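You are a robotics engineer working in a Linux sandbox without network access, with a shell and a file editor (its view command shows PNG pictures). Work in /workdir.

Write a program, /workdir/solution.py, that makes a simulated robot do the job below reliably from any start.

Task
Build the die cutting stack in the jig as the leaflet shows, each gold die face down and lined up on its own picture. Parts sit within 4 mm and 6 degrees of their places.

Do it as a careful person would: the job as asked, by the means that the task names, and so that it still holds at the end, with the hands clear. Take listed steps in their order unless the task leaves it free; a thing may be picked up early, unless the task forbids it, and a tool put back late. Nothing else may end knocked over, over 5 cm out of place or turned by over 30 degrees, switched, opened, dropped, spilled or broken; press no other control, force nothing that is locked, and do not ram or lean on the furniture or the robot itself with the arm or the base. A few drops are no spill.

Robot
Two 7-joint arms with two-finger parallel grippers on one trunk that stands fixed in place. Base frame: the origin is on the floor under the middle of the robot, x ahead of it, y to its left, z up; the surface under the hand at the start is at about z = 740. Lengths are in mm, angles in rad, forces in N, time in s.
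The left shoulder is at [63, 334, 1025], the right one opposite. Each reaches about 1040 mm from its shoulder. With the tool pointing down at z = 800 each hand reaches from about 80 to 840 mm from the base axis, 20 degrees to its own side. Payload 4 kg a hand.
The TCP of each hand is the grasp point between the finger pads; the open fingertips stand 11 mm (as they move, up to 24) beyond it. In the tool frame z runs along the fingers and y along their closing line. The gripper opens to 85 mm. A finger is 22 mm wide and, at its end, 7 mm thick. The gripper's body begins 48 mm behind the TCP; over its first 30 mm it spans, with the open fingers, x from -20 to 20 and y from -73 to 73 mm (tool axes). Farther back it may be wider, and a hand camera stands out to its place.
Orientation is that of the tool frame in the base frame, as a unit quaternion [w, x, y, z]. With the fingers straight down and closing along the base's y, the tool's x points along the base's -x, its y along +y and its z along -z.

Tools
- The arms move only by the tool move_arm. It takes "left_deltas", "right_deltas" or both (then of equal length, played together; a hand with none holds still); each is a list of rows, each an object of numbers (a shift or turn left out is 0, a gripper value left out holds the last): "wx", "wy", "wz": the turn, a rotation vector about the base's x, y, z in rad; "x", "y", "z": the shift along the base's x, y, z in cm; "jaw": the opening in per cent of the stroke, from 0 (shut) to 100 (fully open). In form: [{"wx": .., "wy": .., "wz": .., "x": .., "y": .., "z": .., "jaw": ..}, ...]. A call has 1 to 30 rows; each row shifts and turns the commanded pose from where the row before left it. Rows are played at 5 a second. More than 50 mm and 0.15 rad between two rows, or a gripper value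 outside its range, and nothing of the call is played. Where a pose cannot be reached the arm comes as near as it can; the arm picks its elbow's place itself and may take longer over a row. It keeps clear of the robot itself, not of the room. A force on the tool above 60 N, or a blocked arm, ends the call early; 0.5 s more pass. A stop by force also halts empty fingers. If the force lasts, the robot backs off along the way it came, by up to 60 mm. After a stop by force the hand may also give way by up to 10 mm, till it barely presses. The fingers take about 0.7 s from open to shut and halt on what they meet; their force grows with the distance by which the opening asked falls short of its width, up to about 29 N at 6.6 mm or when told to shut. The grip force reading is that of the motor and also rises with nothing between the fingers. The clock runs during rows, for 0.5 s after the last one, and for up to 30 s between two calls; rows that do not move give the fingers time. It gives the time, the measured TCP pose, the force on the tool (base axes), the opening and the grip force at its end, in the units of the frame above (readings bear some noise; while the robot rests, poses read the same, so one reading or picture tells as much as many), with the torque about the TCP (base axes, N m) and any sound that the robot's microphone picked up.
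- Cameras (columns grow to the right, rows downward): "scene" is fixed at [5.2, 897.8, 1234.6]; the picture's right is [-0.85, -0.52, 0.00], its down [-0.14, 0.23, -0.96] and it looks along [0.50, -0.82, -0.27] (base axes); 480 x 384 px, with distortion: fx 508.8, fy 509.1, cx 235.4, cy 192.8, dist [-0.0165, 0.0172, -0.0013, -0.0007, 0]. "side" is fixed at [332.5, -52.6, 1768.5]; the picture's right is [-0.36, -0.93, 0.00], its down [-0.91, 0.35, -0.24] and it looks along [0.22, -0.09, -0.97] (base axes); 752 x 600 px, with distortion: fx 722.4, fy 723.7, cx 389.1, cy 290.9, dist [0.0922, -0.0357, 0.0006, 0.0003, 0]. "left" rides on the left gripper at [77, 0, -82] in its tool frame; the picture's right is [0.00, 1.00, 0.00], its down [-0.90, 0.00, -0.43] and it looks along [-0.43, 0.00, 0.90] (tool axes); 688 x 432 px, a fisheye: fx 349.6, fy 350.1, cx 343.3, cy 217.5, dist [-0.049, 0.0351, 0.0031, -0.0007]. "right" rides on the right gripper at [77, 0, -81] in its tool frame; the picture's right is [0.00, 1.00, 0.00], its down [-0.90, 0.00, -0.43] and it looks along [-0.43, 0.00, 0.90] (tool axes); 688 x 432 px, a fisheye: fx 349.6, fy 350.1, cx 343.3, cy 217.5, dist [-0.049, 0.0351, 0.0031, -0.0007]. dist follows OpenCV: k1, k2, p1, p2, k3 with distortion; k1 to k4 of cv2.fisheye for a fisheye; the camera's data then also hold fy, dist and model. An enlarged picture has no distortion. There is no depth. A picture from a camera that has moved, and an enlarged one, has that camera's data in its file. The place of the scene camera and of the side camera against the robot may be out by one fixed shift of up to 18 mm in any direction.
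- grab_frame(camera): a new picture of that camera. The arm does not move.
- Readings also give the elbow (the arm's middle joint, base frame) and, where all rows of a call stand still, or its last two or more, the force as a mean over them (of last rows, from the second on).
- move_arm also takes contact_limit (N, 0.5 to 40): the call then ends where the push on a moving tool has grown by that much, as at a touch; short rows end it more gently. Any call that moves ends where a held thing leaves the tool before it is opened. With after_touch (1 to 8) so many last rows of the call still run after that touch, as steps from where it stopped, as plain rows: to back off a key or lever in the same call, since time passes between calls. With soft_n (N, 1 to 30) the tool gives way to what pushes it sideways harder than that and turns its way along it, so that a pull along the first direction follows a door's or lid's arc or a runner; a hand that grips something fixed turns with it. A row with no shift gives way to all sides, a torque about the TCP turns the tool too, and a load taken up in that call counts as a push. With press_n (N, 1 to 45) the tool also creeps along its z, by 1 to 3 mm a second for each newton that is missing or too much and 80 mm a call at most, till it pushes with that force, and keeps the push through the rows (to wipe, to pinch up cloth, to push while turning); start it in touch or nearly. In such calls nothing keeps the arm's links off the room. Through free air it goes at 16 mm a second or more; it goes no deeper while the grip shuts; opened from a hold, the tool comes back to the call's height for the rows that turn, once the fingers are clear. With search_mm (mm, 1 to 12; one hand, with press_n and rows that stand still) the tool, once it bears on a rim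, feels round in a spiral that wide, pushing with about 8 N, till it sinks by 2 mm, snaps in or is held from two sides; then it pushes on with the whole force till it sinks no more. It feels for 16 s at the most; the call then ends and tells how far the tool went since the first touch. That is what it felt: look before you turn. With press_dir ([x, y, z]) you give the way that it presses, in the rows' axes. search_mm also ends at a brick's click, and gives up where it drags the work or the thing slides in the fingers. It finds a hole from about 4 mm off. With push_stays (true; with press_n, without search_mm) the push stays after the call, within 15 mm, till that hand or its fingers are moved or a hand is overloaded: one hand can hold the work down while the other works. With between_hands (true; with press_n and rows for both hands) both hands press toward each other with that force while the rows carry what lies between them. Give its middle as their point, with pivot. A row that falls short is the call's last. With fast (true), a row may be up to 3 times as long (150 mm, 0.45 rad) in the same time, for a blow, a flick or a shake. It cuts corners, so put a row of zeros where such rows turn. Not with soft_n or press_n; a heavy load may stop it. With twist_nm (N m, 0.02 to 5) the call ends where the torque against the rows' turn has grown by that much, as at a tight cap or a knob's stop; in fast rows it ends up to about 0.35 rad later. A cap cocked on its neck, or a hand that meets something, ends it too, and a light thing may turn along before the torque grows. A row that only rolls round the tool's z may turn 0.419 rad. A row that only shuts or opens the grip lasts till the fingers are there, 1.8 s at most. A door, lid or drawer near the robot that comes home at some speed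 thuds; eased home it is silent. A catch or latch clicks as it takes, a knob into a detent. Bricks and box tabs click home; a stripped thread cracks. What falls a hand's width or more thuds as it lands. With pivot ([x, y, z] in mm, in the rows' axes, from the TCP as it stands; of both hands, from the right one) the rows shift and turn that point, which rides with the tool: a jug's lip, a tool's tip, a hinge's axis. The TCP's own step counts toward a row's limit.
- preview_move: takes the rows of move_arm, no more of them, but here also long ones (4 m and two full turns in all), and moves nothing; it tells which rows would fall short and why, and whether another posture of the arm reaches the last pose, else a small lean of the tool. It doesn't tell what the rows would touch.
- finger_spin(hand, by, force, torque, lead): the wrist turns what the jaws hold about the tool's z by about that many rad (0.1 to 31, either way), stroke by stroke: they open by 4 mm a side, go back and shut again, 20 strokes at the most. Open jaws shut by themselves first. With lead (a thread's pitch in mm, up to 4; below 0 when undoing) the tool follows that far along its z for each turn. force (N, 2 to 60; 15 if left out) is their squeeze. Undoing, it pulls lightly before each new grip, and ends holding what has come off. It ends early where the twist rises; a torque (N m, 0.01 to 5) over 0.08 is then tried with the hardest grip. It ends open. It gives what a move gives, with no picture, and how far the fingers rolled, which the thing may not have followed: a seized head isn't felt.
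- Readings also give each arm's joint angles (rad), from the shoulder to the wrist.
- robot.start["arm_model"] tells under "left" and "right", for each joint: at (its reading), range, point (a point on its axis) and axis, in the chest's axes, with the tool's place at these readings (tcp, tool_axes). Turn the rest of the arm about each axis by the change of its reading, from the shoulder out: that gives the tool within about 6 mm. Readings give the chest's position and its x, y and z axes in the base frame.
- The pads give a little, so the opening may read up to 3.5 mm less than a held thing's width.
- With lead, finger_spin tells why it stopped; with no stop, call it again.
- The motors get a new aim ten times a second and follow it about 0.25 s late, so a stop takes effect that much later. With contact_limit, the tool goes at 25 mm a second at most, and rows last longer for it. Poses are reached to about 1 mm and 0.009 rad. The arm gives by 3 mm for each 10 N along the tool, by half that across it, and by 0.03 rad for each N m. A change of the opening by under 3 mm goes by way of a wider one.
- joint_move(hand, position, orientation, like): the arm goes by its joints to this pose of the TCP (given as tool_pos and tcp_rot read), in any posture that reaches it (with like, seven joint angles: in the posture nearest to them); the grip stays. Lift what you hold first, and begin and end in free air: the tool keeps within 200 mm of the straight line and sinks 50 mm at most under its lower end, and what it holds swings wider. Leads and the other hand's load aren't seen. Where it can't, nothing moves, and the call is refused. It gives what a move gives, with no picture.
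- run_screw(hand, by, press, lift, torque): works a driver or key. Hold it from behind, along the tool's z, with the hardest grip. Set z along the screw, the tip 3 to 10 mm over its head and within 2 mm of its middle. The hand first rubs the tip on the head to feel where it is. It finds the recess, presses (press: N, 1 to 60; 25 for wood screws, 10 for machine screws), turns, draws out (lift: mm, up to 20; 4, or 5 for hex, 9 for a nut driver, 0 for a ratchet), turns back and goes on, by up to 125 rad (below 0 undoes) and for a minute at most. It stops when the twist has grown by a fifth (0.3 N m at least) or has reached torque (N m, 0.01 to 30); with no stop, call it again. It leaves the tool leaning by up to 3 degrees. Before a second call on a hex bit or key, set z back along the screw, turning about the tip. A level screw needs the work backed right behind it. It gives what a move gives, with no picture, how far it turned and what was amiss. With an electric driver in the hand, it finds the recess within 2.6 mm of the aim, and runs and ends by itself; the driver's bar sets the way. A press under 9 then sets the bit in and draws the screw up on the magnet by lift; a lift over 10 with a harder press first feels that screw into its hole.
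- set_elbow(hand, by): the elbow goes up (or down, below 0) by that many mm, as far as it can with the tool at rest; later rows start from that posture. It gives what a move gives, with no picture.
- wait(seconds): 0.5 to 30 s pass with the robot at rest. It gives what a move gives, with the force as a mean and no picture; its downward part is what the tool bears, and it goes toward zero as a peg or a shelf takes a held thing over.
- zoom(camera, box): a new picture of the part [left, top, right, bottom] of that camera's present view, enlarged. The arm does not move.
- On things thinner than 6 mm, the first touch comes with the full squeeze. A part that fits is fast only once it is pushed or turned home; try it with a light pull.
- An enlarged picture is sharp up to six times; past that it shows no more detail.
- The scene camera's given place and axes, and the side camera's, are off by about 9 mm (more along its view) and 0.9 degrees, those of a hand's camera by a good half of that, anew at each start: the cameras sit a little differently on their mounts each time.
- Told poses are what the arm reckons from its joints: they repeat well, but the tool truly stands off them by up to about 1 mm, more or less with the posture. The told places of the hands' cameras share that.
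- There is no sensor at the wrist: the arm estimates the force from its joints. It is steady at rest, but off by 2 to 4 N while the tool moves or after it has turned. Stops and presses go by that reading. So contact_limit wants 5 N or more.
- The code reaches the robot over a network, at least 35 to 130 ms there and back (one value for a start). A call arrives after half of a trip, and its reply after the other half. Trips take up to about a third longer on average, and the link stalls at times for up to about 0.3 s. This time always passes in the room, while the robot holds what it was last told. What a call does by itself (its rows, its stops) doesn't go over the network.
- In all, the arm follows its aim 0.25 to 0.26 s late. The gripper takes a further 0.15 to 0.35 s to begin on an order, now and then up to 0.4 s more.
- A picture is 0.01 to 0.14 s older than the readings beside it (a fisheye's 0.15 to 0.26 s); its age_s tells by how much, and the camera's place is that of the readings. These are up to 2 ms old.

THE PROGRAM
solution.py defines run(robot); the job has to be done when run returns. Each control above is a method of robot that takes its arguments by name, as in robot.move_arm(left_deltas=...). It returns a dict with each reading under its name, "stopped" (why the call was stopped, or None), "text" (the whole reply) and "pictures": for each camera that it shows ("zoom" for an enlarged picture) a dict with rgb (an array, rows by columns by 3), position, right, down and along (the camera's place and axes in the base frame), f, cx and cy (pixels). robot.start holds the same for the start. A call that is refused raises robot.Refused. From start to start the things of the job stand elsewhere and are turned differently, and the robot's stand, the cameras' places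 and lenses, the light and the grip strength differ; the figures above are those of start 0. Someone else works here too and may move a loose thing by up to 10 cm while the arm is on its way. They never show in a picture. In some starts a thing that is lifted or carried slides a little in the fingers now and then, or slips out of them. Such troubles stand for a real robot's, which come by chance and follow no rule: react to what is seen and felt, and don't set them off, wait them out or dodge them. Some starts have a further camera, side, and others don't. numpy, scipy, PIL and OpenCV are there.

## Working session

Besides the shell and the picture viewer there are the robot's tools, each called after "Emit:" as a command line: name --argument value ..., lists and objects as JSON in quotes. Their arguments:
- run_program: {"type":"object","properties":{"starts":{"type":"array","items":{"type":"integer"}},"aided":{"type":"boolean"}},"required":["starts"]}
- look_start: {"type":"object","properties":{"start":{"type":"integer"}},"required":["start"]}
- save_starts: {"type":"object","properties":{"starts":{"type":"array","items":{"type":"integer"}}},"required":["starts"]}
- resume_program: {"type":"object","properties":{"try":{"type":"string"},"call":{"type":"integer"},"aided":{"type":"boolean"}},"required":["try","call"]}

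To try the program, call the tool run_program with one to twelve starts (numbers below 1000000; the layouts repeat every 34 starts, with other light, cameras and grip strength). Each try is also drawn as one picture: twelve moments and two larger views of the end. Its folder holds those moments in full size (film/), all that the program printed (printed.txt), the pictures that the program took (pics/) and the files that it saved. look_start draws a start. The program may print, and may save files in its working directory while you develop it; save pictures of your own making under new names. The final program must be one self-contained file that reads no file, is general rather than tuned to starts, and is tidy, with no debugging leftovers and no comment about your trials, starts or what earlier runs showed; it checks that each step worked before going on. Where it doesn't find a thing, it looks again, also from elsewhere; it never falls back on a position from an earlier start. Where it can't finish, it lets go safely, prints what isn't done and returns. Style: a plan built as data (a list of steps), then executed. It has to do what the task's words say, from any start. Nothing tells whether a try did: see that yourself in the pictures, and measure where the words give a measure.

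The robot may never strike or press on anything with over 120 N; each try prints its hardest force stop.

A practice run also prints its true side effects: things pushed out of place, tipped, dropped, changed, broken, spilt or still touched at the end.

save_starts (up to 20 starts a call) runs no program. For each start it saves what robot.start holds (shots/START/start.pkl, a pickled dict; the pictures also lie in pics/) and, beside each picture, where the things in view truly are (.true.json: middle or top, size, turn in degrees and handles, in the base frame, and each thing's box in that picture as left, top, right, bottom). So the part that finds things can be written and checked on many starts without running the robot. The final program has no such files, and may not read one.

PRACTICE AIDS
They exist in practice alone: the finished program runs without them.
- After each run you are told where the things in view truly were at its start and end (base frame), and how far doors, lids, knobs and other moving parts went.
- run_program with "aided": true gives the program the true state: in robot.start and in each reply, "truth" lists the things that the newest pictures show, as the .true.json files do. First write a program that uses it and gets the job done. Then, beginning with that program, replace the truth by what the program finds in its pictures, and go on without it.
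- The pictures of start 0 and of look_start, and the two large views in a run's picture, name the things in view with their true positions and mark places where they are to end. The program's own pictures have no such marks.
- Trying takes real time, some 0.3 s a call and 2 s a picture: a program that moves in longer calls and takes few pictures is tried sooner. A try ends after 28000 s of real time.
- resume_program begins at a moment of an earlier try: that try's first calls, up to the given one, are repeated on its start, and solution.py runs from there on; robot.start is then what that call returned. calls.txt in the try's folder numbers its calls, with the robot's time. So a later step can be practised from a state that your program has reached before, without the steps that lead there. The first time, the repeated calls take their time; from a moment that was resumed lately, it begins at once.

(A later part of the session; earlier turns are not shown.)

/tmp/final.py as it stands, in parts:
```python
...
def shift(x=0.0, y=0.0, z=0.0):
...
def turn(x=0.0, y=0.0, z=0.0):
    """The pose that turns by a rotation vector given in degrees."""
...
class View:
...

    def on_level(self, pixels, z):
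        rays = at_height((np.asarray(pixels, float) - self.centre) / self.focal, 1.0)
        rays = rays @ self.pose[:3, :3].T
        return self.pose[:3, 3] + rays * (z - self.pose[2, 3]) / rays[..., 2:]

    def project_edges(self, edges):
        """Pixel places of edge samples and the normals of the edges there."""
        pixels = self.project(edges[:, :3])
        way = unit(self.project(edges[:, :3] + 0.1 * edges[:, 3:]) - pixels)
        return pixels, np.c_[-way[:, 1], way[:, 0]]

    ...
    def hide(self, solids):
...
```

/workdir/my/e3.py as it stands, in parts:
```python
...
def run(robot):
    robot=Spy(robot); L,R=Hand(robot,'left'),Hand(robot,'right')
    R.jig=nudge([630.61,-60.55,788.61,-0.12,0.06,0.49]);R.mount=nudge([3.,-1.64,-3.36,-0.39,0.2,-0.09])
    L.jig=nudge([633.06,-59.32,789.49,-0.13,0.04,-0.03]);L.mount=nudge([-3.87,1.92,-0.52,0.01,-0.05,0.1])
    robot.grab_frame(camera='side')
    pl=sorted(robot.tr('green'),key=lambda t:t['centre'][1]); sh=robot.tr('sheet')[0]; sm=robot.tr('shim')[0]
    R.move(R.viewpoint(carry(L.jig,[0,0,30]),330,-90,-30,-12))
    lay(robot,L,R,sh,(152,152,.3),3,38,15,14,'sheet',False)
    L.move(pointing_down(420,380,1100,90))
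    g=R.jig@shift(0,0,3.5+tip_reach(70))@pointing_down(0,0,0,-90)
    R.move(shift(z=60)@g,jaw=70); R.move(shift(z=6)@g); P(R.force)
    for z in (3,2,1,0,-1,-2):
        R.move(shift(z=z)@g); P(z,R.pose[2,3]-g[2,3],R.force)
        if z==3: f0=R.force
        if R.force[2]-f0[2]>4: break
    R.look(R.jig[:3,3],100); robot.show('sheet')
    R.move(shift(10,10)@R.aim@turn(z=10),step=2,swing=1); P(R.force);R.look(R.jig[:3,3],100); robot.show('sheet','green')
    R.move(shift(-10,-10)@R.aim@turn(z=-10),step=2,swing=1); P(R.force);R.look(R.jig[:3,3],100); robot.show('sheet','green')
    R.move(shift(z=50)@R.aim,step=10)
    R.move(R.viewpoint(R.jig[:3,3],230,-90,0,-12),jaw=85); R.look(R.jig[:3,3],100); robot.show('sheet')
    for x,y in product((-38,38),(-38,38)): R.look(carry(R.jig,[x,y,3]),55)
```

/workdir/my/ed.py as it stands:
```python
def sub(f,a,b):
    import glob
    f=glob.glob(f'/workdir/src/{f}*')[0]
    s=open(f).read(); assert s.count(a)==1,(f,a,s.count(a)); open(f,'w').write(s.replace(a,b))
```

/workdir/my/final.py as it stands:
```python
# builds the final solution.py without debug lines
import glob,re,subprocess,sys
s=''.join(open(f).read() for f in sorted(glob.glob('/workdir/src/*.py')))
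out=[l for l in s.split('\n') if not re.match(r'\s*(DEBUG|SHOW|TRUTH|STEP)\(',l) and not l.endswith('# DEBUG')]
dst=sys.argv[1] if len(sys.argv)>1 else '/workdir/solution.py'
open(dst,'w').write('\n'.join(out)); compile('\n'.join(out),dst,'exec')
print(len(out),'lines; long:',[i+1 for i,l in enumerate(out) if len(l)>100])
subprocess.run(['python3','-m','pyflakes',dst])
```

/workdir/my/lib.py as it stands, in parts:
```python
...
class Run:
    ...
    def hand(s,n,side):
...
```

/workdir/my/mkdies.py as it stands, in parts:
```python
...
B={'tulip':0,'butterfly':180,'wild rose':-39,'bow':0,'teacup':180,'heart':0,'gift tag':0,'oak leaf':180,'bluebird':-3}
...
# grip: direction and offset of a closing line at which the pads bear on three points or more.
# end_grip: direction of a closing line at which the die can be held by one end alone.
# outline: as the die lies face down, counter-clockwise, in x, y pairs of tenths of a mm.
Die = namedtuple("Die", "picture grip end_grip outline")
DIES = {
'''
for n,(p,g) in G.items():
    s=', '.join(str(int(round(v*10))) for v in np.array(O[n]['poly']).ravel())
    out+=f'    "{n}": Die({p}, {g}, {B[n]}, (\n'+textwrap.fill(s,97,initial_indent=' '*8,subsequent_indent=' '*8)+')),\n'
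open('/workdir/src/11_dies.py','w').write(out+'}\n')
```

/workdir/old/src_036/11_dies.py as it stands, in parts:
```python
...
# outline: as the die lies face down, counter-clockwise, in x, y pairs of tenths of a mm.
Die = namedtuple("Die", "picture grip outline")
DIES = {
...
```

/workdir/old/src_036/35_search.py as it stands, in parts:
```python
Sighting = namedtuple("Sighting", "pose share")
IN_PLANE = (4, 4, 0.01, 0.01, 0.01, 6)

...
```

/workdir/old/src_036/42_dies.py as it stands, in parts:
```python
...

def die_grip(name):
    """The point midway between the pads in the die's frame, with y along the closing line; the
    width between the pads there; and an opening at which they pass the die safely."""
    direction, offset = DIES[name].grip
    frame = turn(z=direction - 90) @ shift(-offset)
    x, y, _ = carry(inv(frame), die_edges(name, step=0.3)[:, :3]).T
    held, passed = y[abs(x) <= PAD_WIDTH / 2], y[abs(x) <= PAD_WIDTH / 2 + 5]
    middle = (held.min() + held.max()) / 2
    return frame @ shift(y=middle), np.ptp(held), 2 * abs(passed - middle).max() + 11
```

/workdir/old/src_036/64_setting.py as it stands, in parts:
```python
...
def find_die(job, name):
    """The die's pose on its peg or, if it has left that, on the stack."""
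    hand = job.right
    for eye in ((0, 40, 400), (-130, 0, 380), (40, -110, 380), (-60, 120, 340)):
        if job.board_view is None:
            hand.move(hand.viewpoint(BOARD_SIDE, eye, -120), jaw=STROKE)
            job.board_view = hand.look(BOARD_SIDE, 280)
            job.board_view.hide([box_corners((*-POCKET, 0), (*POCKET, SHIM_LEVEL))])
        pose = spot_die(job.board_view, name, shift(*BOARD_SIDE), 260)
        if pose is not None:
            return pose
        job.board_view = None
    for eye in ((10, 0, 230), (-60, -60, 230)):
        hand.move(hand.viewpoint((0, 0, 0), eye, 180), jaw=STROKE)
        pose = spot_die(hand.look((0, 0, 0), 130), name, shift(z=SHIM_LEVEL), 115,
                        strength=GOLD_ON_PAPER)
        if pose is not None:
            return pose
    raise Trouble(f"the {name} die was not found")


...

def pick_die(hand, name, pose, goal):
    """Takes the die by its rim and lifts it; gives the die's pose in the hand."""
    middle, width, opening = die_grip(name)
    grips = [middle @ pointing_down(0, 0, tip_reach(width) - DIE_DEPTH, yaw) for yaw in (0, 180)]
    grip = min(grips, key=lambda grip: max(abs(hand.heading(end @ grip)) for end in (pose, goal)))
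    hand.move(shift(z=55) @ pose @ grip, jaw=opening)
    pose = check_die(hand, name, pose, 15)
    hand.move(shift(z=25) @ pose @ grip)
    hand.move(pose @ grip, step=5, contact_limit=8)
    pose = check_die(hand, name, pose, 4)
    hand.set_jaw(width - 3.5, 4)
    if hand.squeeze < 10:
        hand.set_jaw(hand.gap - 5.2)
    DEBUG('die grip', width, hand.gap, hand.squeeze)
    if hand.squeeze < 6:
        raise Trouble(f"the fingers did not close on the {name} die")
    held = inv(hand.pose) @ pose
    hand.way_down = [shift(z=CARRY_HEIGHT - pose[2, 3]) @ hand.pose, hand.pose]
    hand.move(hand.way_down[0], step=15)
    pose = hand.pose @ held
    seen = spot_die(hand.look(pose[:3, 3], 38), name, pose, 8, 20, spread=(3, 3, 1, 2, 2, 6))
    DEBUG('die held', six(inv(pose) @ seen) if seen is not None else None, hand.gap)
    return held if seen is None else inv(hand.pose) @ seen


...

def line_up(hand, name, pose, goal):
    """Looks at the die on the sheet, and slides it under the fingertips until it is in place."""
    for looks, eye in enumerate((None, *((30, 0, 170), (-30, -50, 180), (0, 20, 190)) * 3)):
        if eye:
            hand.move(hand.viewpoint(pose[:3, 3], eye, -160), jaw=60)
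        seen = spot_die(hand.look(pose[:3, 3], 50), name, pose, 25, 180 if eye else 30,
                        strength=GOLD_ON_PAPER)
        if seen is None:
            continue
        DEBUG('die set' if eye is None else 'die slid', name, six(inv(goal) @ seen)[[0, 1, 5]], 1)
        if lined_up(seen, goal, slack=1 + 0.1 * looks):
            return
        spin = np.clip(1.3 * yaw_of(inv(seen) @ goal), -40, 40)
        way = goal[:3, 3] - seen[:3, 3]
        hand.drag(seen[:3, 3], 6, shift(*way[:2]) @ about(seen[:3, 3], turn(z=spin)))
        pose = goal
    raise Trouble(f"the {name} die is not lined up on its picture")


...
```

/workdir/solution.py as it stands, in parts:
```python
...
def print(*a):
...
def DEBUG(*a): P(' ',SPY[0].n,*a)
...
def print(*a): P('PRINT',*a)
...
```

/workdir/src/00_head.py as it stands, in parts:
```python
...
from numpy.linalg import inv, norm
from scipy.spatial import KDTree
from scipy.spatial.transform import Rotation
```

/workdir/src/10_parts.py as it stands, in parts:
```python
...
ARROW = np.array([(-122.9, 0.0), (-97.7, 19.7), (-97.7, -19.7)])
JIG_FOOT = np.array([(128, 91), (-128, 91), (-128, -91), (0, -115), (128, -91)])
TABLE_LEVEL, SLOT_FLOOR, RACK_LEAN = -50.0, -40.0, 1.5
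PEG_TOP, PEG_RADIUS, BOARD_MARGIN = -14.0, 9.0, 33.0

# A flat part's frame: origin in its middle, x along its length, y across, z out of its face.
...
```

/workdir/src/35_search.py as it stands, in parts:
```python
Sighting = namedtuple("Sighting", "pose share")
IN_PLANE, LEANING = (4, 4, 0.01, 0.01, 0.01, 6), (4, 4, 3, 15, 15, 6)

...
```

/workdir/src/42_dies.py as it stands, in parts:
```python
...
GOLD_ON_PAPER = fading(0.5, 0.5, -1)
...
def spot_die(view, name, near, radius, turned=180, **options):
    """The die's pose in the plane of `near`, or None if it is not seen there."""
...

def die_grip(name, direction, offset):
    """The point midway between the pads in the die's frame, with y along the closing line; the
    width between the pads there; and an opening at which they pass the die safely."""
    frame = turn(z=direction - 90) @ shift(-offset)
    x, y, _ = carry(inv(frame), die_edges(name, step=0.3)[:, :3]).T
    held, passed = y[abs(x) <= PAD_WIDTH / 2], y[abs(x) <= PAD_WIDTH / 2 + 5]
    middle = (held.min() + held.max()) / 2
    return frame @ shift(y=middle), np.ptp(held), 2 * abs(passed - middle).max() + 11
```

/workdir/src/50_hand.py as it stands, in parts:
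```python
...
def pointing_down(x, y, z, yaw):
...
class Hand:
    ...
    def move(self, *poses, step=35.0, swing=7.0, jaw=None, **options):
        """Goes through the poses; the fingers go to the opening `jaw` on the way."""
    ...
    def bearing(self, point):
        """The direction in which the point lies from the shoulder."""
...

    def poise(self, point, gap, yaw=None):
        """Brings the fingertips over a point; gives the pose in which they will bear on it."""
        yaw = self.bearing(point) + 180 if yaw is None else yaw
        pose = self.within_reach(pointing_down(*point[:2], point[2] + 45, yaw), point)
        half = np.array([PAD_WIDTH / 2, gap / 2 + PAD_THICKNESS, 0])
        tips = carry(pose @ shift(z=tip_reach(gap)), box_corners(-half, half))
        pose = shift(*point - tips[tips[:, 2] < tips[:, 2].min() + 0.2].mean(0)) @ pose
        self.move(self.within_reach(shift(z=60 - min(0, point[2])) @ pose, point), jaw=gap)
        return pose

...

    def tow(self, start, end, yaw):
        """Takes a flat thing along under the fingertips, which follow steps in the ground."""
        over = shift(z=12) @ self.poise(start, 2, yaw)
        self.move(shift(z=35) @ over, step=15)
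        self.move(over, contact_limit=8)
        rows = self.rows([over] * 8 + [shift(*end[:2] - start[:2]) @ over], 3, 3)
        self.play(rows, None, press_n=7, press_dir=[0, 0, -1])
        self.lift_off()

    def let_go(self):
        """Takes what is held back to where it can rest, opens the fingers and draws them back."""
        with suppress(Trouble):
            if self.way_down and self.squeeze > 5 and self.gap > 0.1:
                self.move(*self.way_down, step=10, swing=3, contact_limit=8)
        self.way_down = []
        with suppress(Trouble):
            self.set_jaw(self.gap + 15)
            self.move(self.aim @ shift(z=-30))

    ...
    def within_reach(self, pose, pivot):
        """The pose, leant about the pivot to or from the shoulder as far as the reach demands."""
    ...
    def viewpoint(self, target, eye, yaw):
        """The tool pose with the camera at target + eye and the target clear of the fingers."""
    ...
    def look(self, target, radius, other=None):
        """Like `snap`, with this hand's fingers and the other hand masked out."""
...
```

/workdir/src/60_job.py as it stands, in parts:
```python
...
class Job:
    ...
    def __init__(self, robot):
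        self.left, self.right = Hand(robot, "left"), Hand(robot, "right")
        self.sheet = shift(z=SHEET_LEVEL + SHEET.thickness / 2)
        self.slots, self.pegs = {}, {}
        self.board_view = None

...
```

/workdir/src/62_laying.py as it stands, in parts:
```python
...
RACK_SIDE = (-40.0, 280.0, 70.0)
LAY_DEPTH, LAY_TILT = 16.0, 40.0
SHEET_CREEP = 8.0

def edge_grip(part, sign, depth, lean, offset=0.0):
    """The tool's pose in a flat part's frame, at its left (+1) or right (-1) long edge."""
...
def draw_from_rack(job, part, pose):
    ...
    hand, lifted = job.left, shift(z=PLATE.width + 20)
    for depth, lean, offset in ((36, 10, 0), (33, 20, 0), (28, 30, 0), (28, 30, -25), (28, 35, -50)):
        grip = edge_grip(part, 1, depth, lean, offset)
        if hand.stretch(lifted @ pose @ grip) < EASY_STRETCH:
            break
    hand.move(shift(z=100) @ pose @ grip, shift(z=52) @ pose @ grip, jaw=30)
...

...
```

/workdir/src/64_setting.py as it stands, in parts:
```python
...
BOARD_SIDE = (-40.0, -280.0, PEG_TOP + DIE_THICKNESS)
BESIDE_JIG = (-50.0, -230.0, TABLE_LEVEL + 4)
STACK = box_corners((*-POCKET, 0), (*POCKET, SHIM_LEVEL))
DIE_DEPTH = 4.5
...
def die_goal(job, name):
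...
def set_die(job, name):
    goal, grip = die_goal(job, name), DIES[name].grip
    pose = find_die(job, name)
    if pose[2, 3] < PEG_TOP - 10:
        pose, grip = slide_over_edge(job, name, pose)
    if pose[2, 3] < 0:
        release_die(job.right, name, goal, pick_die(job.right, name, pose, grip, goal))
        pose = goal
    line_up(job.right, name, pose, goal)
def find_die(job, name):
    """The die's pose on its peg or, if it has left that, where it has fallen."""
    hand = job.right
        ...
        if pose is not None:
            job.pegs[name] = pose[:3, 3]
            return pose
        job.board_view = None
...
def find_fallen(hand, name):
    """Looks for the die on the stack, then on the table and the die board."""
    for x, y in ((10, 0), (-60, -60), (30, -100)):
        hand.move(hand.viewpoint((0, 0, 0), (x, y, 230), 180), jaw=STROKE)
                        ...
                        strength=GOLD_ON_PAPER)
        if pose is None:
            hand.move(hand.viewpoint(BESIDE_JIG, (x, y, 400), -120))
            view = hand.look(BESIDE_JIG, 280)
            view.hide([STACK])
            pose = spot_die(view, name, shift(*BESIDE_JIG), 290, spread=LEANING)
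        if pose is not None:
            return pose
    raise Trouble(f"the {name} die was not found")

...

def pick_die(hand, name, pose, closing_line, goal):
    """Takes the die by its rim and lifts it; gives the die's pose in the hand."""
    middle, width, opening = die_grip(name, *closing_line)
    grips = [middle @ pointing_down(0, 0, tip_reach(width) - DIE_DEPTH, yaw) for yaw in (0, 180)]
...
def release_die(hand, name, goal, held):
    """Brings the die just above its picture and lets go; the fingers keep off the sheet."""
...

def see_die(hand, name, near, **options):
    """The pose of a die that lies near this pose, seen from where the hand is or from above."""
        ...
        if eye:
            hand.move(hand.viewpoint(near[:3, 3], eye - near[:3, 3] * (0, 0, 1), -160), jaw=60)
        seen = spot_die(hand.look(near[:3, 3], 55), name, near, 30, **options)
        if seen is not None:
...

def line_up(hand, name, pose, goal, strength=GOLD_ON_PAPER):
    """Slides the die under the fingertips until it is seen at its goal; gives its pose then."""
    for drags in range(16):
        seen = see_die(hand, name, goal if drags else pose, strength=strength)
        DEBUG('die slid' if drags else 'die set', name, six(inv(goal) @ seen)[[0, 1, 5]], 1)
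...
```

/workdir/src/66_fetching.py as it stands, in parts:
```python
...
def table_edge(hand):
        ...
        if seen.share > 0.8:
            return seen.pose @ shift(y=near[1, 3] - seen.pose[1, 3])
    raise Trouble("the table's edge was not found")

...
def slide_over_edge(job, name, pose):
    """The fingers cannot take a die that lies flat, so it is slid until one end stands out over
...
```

```bash
cd /workdir && rm src/66_fetching.py && python3 - <<'E'
import re
s=open('my/mkdies.py').read()
s=re.sub(r"B=\{.*\}\n","",s)
s=s.replace("# end_grip: direction of a closing line at which the die can be held by one end alone.\n","").replace("picture grip end_grip outline","picture grip outline").replace("{g}, {B[n]}, (","{g}, (")
open('my/mkdies.py','w').write(s)
E
python3 my/mkdies.py && cat > my/t.py <<'E'
from ed import sub
sub('00',"from scipy.spatial import KDTree\n","")
sub('10',"""JIG_FOOT = np.array([(128, 91), (-128, 91), (-128, -91), (0, -115), (128, -91)])
TABLE_LEVEL, SLOT_FLOOR, RACK_LEAN = -50.0, -40.0, 1.5
PEG_TOP, PEG_RADIUS, BOARD_MARGIN = -14.0, 9.0, 33.0
""","""SLOT_FLOOR, RACK_LEAN = -40.0, 1.5
PEG_TOP = -14.0
""")
sub('35',"IN_PLANE, LEANING = (4, 4, 0.01, 0.01, 0.01, 6), (4, 4, 3, 15, 15, 6)","IN_PLANE = (4, 4, 0.01, 0.01, 0.01, 6)")
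sub('42',"def die_grip(name, direction, offset):","def die_grip(name):")
sub('42',"    frame = turn(z=direction - 90) @ shift(-offset)\n","    direction, offset = DIES[name].grip\n    frame = turn(z=direction - 90) @ shift(-offset)\n")
s=open('src/50_hand.py').read()
a=s.index("    def tow("); b=s.index("    def let_go(")
open('src/50_hand.py','w').write(s[:a]+s[b:])
sub('50','''    def poise(self, point, gap, yaw=None):''','''    def poise(self, point, gap):''')
sub('50','''        yaw = self.bearing(point) + 180 if yaw is None else yaw
        pose = self.within_reach(pointing_down(*point[:2], point[2] + 45, yaw), point)
''','''        upright = pointing_down(*point[:2], point[2] + 45, self.bearing(point) + 180)
        pose = self.within_reach(upright, point)
''')
sub('50',"shift(z=60 - min(0, point[2]))","shift(z=60)")
sub('60',"        self.slots, self.pegs = {}, {}\n","        self.slots = {}\n")
sub('64',"BESIDE_JIG = (-50.0, -230.0, TABLE_LEVEL + 4)\n","")
sub('64','''    goal, grip = die_goal(job, name), DIES[name].grip
    pose = find_die(job, name)
    if pose[2, 3] < PEG_TOP - 10:
        pose, grip = slide_over_edge(job, name, pose)
    if pose[2, 3] < 0:
        release_die(job.right, name, goal, pick_die(job.right, name, pose, grip, goal))
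''','''    goal, pose = die_goal(job, name), find_die(job, name)
    if pose[2, 3] < 0:
        release_die(job.right, name, goal, pick_die(job.right, name, pose, goal))
''')
sub('64',"            job.pegs[name] = pose[:3, 3]\n","")
sub('64','''    """The die's pose on its peg or, if it has left that, where it has fallen."""''','''    """The die's pose on its peg or, if it has left that, on the stack."""''')
sub('64','''    """Looks for the die on the stack, then on the table and the die board."""
''','')
sub('64','''        if pose is None:
            hand.move(hand.viewpoint(BESIDE_JIG, (x, y, 400), -120))
            view = hand.look(BESIDE_JIG, 280)
            view.hide([STACK])
            pose = spot_die(view, name, shift(*BESIDE_JIG), 290, spread=LEANING)
''','')
sub('64','''f"the {name} die was not found"''','''f"the {name} die is neither on its peg nor on the stack"''')
sub('64','''def pick_die(hand, name, pose, closing_line, goal):''','''def pick_die(hand, name, pose, goal):''')
sub('64','''die_grip(name, *closing_line)''','''die_grip(name)''')
sub('64','''def see_die(hand, name, near, **options):''','''def see_die(hand, name, near):''')
sub('64','''name, near, 30, **options)''','''name, near, 30, strength=GOLD_ON_PAPER)''')
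sub('64','''eye - near[:3, 3] * (0, 0, 1), -160)''','''eye, -160)''')
sub('64','''def line_up(hand, name, pose, goal, strength=GOLD_ON_PAPER):
    """Slides the die under the fingertips until it is seen at its goal; gives its pose then."""''','''def line_up(hand, name, pose, goal):
    """Slides the die under the fingertips until it is seen at its goal."""''')
sub('64',''', goal if drags else pose, strength=strength)''',''', goal if drags else pose)''')
sub('64','''            return seen
        spin''','''            return
        spin''')
sub('62','''    for depth, lean, offset in ((36, 10, 0), (33, 20, 0), (28, 30, 0), (28, 30, -25), (28, 35, -50)):
        grip = edge_grip(part, 1, depth, lean, offset)
''','''    for depth, lean, offset in DRAW_GRIPS:
        grip = edge_grip(part, 1, depth, lean, offset)
''')
sub('62','''LAY_DEPTH, LAY_TILT''' + ''' = 16.0, 40.0
''','''DRAW_GRIPS = ((36, 10, 0), (33, 20, 0), (28, 30, 0), (28, 30, -25), (28, 35, -50))
LAY_DEPTH, LAY_TILT = 16.0, 40.0
''')
E
python3 my/t.py; diff -r old/src_036 src; cat my/dev.py
```

```text
diff -r old/src_036/10_parts.py src/10_parts.py
13,14c13,14
< TABLE_LEVEL, SLOT_FLOOR, RACK_LEAN = -50.0, -40.0, 1.5
< PEG_TOP, PEG_RADIUS, BOARD_MARGIN = -14.0, 9.0, 33.0
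---
> SLOT_FLOOR, RACK_LEAN = -40.0, 1.5
> PEG_TOP = -14.0
20a21
> RIM_WIDTH = 2.5
diff -r old/src_036/12_robot.py src/12_robot.py
6c6
< EASY_STRETCH = 710.0
---
> LEAST_STRETCH, EASY_STRETCH = 270.0, 710.0
diff -r old/src_036/44_flat.py src/44_flat.py
21c21
<     rim = carry(pose, rim_edges(part)[:, :3])
---
>     rim = carry(pose, rim_edges(part, RIM_WIDTH / 2)[:, :3])
diff -r old/src_036/50_hand.py src/50_hand.py
139c139
<     def poise(self, point, gap, yaw=None):
---
>     def poise(self, point, gap):
141,142c141,142
<         yaw = self.bearing(point) + 180 if yaw is None else yaw
<         pose = self.within_reach(pointing_down(*point[:2], point[2] + 45, yaw), point)
---
>         upright = pointing_down(*point[:2], point[2] + 45, self.bearing(point) + 180)
>         pose = self.within_reach(upright, point)
146c146
<         self.move(self.within_reach(shift(z=60 - min(0, point[2])) @ pose, point), jaw=gap)
---
>         self.move(self.within_reach(shift(z=60) @ pose, point), jaw=gap)
149a150
>         """Rises from a thing that is left behind, till the camera sees all of it."""
151,152c152,154
<             self.move(shift(z=6) @ self.pose, step=10)
<         self.move(shift(z=20) @ self.aim)
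---
>             self.move(shift(z=10) @ self.pose, step=10)
>         risen = shift(z=45) @ self.aim
>         self.move(self.within_reach(risen, carry(risen, (0, 0, TIP_SHUT))), step=15)
164,171d165
<     def tow(self, path, yaw):
<         """Takes a flat thing along a path under the fingertips, which follow steps in the ground."""
<         start = shift(z=12) @ self.poise(path[0], 2, yaw)
<         self.move(start, contact_limit=8)
<         rows = self.rows([start] * 7 + [shift(*point - path[0]) @ start for point in path], 4, 3)
<         self.play(rows, None, press_n=7, press_dir=[0, 0, -1])
<         self.lift_off()
< 
198,199c192,193
<         """The pose, leant about the pivot towards the shoulder as far as the reach demands."""
<         x, y = unit(np.array(pivot[:2]) - self.shoulder[:2])
---
>         """The pose, leant about the pivot to or from the shoulder as far as the reach demands."""
>         x, y = unit(pivot[:2] - self.shoulder[:2]) * np.sign(self.stretch(pose) - LEAST_STRETCH)
202c196
<             if self.stretch(leant) < EASY_STRETCH:
---
>             if LEAST_STRETCH < self.stretch(leant) < EASY_STRETCH:
diff -r old/src_036/60_job.py src/60_job.py
10a11
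>         self.slots = {}
diff -r old/src_036/62_laying.py src/62_laying.py
6,7c6,7
< DRAW_DEPTH, LAY_DEPTH = 28.0, 16.0
< LAY_TILT = 40.0
---
> DRAW_GRIPS = ((36, 10, 0), (33, 20, 0), (28, 30, 0), (28, 30, -25), (28, 35, -50))
> LAY_DEPTH, LAY_TILT = 16.0, 40.0
24c24,30
<     in_left = draw_from_rack(job, part, find_in_rack(job, part))
---
>     """Brings a flat part from the rack into the jig, unless it has slipped and fallen into it."""
>     if level in job.slots and see_lying(job, part, level) is not None:
>         return
>     pose = find_in_rack(job, part)
>     if pose[1, 3] > job.slots.setdefault(level, pose)[1, 3] + 60:
>         raise Trouble(f"the {part.name} is neither in the rack nor in the jig")
>     in_left = draw_from_rack(job, part, pose)
59,60c65,66
<     for lean, offset in ((10, 0), (20, 0), (30, 0), (30, -25), (35, -50)):
<         grip = edge_grip(part, 1, DRAW_DEPTH, lean, offset)
---
>     for depth, lean, offset in DRAW_GRIPS:
>         grip = edge_grip(part, 1, depth, lean, offset)
148,153c154,161
< def seat(job, part, level):
<     """Sees that a plate or the shim lies level in the pocket; slides it in if it does not."""
<     home, rim = shift(z=level + part.thickness / 2), rim_edges(part, 1.2)
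<     loosely = dict(spread=(3, 3, 3, 3, 3, 3), reaches=(7, 5, 4, 3), strength=stripe(2.5))
<     for eye in ((0, -60, 270), (-60, -90, 280), (10, -30, 300)) * 2:
<         job.left.move(watching_jig(job.left), jaw=STROKE)
---
> def see_lying(job, part, level):
>     """The part's pose if it lies on top of the stack, else None."""
>     home, edges = hinged(part, level, 0), rim_edges(part, RIM_WIDTH / 2)
>     loosely = dict(spread=(3, 3, 3, 3, 3, 3), reaches=(7, 5, 4, 3), strength=stripe(RIM_WIDTH))
>     if part is SHEET:
>         edges, loosely["strength"] = print_edges(), colour_change
>     job.left.move(watching_jig(job.left), jaw=STROKE)
>     for eye in ((0, -60, 270), (-60, -90, 280), (10, -30, 300)):
156,164c164,182
<         pose = find_shapes(views[1], rim, home, 40, 20, **loosely)[0].pose
<         pose, share = fit_shape(views, rim, pose, **loosely)
<         DEBUG('laid', part.name, six(inv(home) @ pose), share)
<         if share > 0.8:
<             distance, angle = apart(pose, home)
<             if distance < 4.5 and angle < 2.2:
<                 job.left.move(job.left.home)
<                 return
<             slide_to_middle(job.right, pose @ shift(z=part.thickness / 2))
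---
>         pose = find_shapes(views[1], edges, home, 40, 20, **loosely)[0].pose
>         pose, share = fit_shape(views, edges, pose, **loosely)
>         DEBUG('laid', part.name, six(inv(home) @ pose), share, looks_right(views, part, pose))
>         if share > 0.8 and looks_right(views, part, pose):
>             return pose
>     return None
> 
> 
> def seat(job, part, level):
>     """Sees that a plate or the shim lies level in the pocket; slides it in if it does not."""
>     for _ in range(5):
>         pose = see_lying(job, part, level)
>         if pose is None:
>             break
>         distance, angle = apart(pose, hinged(part, level, 0))
>         if distance < 4.5 and angle < 2.2:
>             job.left.move(job.left.home)
>             return
>         slide_to_middle(job.right, pose @ shift(z=part.thickness / 2))
diff -r old/src_036/64_setting.py src/64_setting.py
5a6
> STACK = box_corners((*-POCKET, 0), (*POCKET, SHIM_LEVEL))
15,16c16
<     goal = die_goal(job, name)
<     pose = find_die(job, name)
---
>     goal, pose = die_goal(job, name), find_die(job, name)
30c30
<             job.board_view.hide([box_corners((*-POCKET, 0), (*POCKET, SHIM_LEVEL))])
---
>             job.board_view.hide([STACK])
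35,36c35,40
<     for eye in ((10, 0, 230), (-60, -60, 230)):
<         hand.move(hand.viewpoint((0, 0, 0), eye, 180), jaw=STROKE)
---
>     return find_fallen(hand, name)
> 
> 
> def find_fallen(hand, name):
>     for x, y in ((10, 0), (-60, -60), (30, -100)):
>         hand.move(hand.viewpoint((0, 0, 0), (x, y, 230), 180), jaw=STROKE)
41c45
<     raise Trouble(f"the {name} die was not found")
---
>     raise Trouble(f"the {name} die is neither on its peg nor on the stack")
92,93c96
<     hand.move(shift(z=15) @ hand.aim, hand.within_reach(shift(z=55) @ hand.aim, goal[:3, 3]),
<               step=15)
---
>     hand.lift_off()
101,103c104,106
< def line_up(hand, name, pose, goal):
<     """Looks at the die on the sheet, and slides it under the fingertips until it is in place."""
<     for looks, eye in enumerate((None, *((30, 0, 170), (-30, -50, 180), (0, 20, 190)) * 3)):
---
> def see_die(hand, name, near):
>     """The pose of a die that lies near this pose, seen from where the hand is or from above."""
>     for eye in (None, (30, 0, 175), (-30, -50, 185), (0, 20, 195)):
105,111c108,120
<             hand.move(hand.viewpoint(pose[:3, 3], eye, -160), jaw=60)
<         seen = spot_die(hand.look(pose[:3, 3], 50), name, pose, 25, 180 if eye else 30,
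<                         strength=GOLD_ON_PAPER)
<         if seen is None:
<             continue
<         DEBUG('die set' if eye is None else 'die slid', name, six(inv(goal) @ seen)[[0, 1, 5]], 1)
<         if lined_up(seen, goal, slack=1 + 0.1 * looks):
---
>             hand.move(hand.viewpoint(near[:3, 3], eye, -160), jaw=60)
>         seen = spot_die(hand.look(near[:3, 3], 55), name, near, 30, strength=GOLD_ON_PAPER)
>         if seen is not None:
>             return seen
>     raise Trouble(f"the {name} die is not where it was put")
> 
> 
> def line_up(hand, name, pose, goal):
>     """Slides the die under the fingertips until it is seen at its goal."""
>     for drags in range(16):
>         seen = see_die(hand, name, goal if drags else pose)
>         DEBUG('die slid' if drags else 'die set', name, six(inv(goal) @ seen)[[0, 1, 5]], 1)
>         if lined_up(seen, goal, slack=min(1 + 0.1 * drags, 1.6)):
116,117c125
<         pose = goal
<     raise Trouble(f"the {name} die is not lined up on its picture")
---
>     raise Trouble(f"the {name} die could not be lined up")
diff -r old/src_036/70_plan.py src/70_plan.py
5c5
< ATTEMPTS = 4
---
> ATTEMPTS = 5

import pickle,time,builtins
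np.set_printoptions(precision=2, suppress=True, linewidth=190)
LOG=open('log.txt','w'); SPY=[None]
def P(*a):
    builtins.print(*[round(float(x),2) if isinstance(x,(float,np.floating)) else x for x in a],file=LOG); LOG.flush()
def print(*a):
    P('PRINT',*a); builtins.print(' '.join(map(str,a))[:90])
def DEBUG(*a): P(' ',SPY[0].n,*a)
class Spy:
    def __init__(s,robot):
        s.r=robot; s.start=robot.start; s.Refused=robot.Refused; s.truth=robot.start.get('truth'); s.n=0; s.last=robot.start; SPY[0]=s; s.rec=[]
    def __getattr__(s,k):
        def f(**kw):
            s.n+=1; r=getattr(s.r,k)(**kw)
            if r.get('truth') and r['pictures']: s.truth=r['truth']
            if 'time_s' in r: s.last=r
            if r.get('stopped'): P('  STOP',s.n,k,r['stopped'])
            for key in r:
                if k not in ('zoom','grab_frame','preview_move') and key not in s.start and key!='truth' and 'joints allow' not in key and 'mean force' not in key and not key.startswith('stopped'): P('  NOTE',s.n,key,'::',r[key] if r[key]!=key else '')
            s.rec.append((k,kw,{a:b for a,b in r.items() if a!='pictures'}))
            return r
        return f
    def tr(s,name): return [t for t in s.truth or [] if name in t['name']]
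    def show(s,*names):
        for n in names:
            for t in s.tr(n): P('    T',t['name'],t['centre'],t['yaw'],t['tilt'],t['foot_top_z'])
def TRUTH(hand,name,pose):
    p=hand.frame@pose; ts=SPY[0].tr(name.split()[0] if 'green' in name else name)
    if ts:
        t=min(ts,key=lambda t:norm(t['centre']-p[:3,3])); P('      truth',name,t['centre'],t['yaw'],t['tilt'],'diff',t['centre']-p[:3,3])
def SHOW(v,edges,pose):
    im=np.ascontiguousarray(np.clip(v.rgb*(0.7+0.3*v.clear[...,None]),0,255).astype(np.uint8)[...,::-1])
    for u in v.project(carry(pose,edges[:,:3])):
        if abs(u).max()<5000: cv2.circle(im,(int(u[0]*16),int(u[1]*16)),14,(0,0,255),-1,cv2.LINE_AA,4)
    cv2.imwrite(f'show{SPY[0].n:03d}.jpg',im)
def STEP(job,step):
    P('STEP',SPY[0].n,step.words,SPY[0].last['time_s'],time.process_time())
    st={k:v for k,v in vars(job).items() if k not in('left','right','board_view','robot') and not callable(v)}
    STATES[SPY[0].n]=dict(step=PLAN.index(step),job=st,hands={h.side:(h.frame,h.mount,h.aim) for h in (job.left,job.right)})
    pickle.dump(STATES,open('states.pkl','wb'))
STATES={}
def six(p): return np.r_[p[:3,3],rotvec(p)]
def guard(f):
    def g(robot):
        robot=Spy(robot)
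        try: f(robot)
        except Exception:
            import traceback; P(traceback.format_exc()[-700:]); builtins.print('EXC')
        P('END',robot.n); pickle.dump(robot.rec,open('rec.pkl','wb'))
    return g
```

```bash
cd /workdir && python3 my/final.py 2>&1 | head -3; cp -r src old/src_042; cp solution.py old/solution_042.py; python3 -c "
import ast,sys,re
s=open('solution.py').read()
t=ast.parse(s)
names=set()
for n in ast.walk(t):
    if isinstance(n,(ast.FunctionDef,ast.ClassDef)): names.add(n.name)
    if isinstance(n,ast.Name) and isinstance(n.ctx,ast.Store): names.add(n.id)
    if isinstance(n,ast.Attribute) and isinstance(n.ctx,ast.Store): names.add(n.attr)
    if isinstance(n,ast.arg): names.add(n.arg)
print([n for n in names if len(re.findall(r'\b'+n+r'\b',s))<2])
"; grep -n "force" solution.py
```

```text
python3.13: No module named pyflakes
1345 lines; long: []
['run', 'on_level', 'force']
712:        self.squeeze = reply[self.side + "_gripper_force"]
713:        self.force = np.array(reply[self.side + "_contact_force"])
```

```bash
cd /workdir && cat > my/t.py <<'E'
from ed import sub
sub('50','''        self.force = np.array(reply[self.side + "_contact_force"])
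''','''        self.force = np.array(reply[self.side + "_contact_force"])  # DEBUG
''')
s=open('src/30_pictures.py').read()
a=s.index("    def on_level("); b=s.index("    def project_edges(")
print(s[a:b])
open('src/30_pictures.py','w').write(s[:a]+s[b:])
E
python3 my/t.py; grep -l on_level my/*.py; sed -i '/pyflakes/d' my/final.py; python3 my/final.py; rm -r old/src_042; cp -r src old/src_042; cp solution.py old/solution_042.py
```

```text
    def on_level(self, pixels, z):
        rays = at_height((np.asarray(pixels, float) - self.centre) / self.focal, 1.0)
        rays = rays @ self.pose[:3, :3].T
        return self.pose[:3, 3] + rays * (z - self.pose[2, 3]) / rays[..., 2:]


my/t.py
1339 lines; long: []
```

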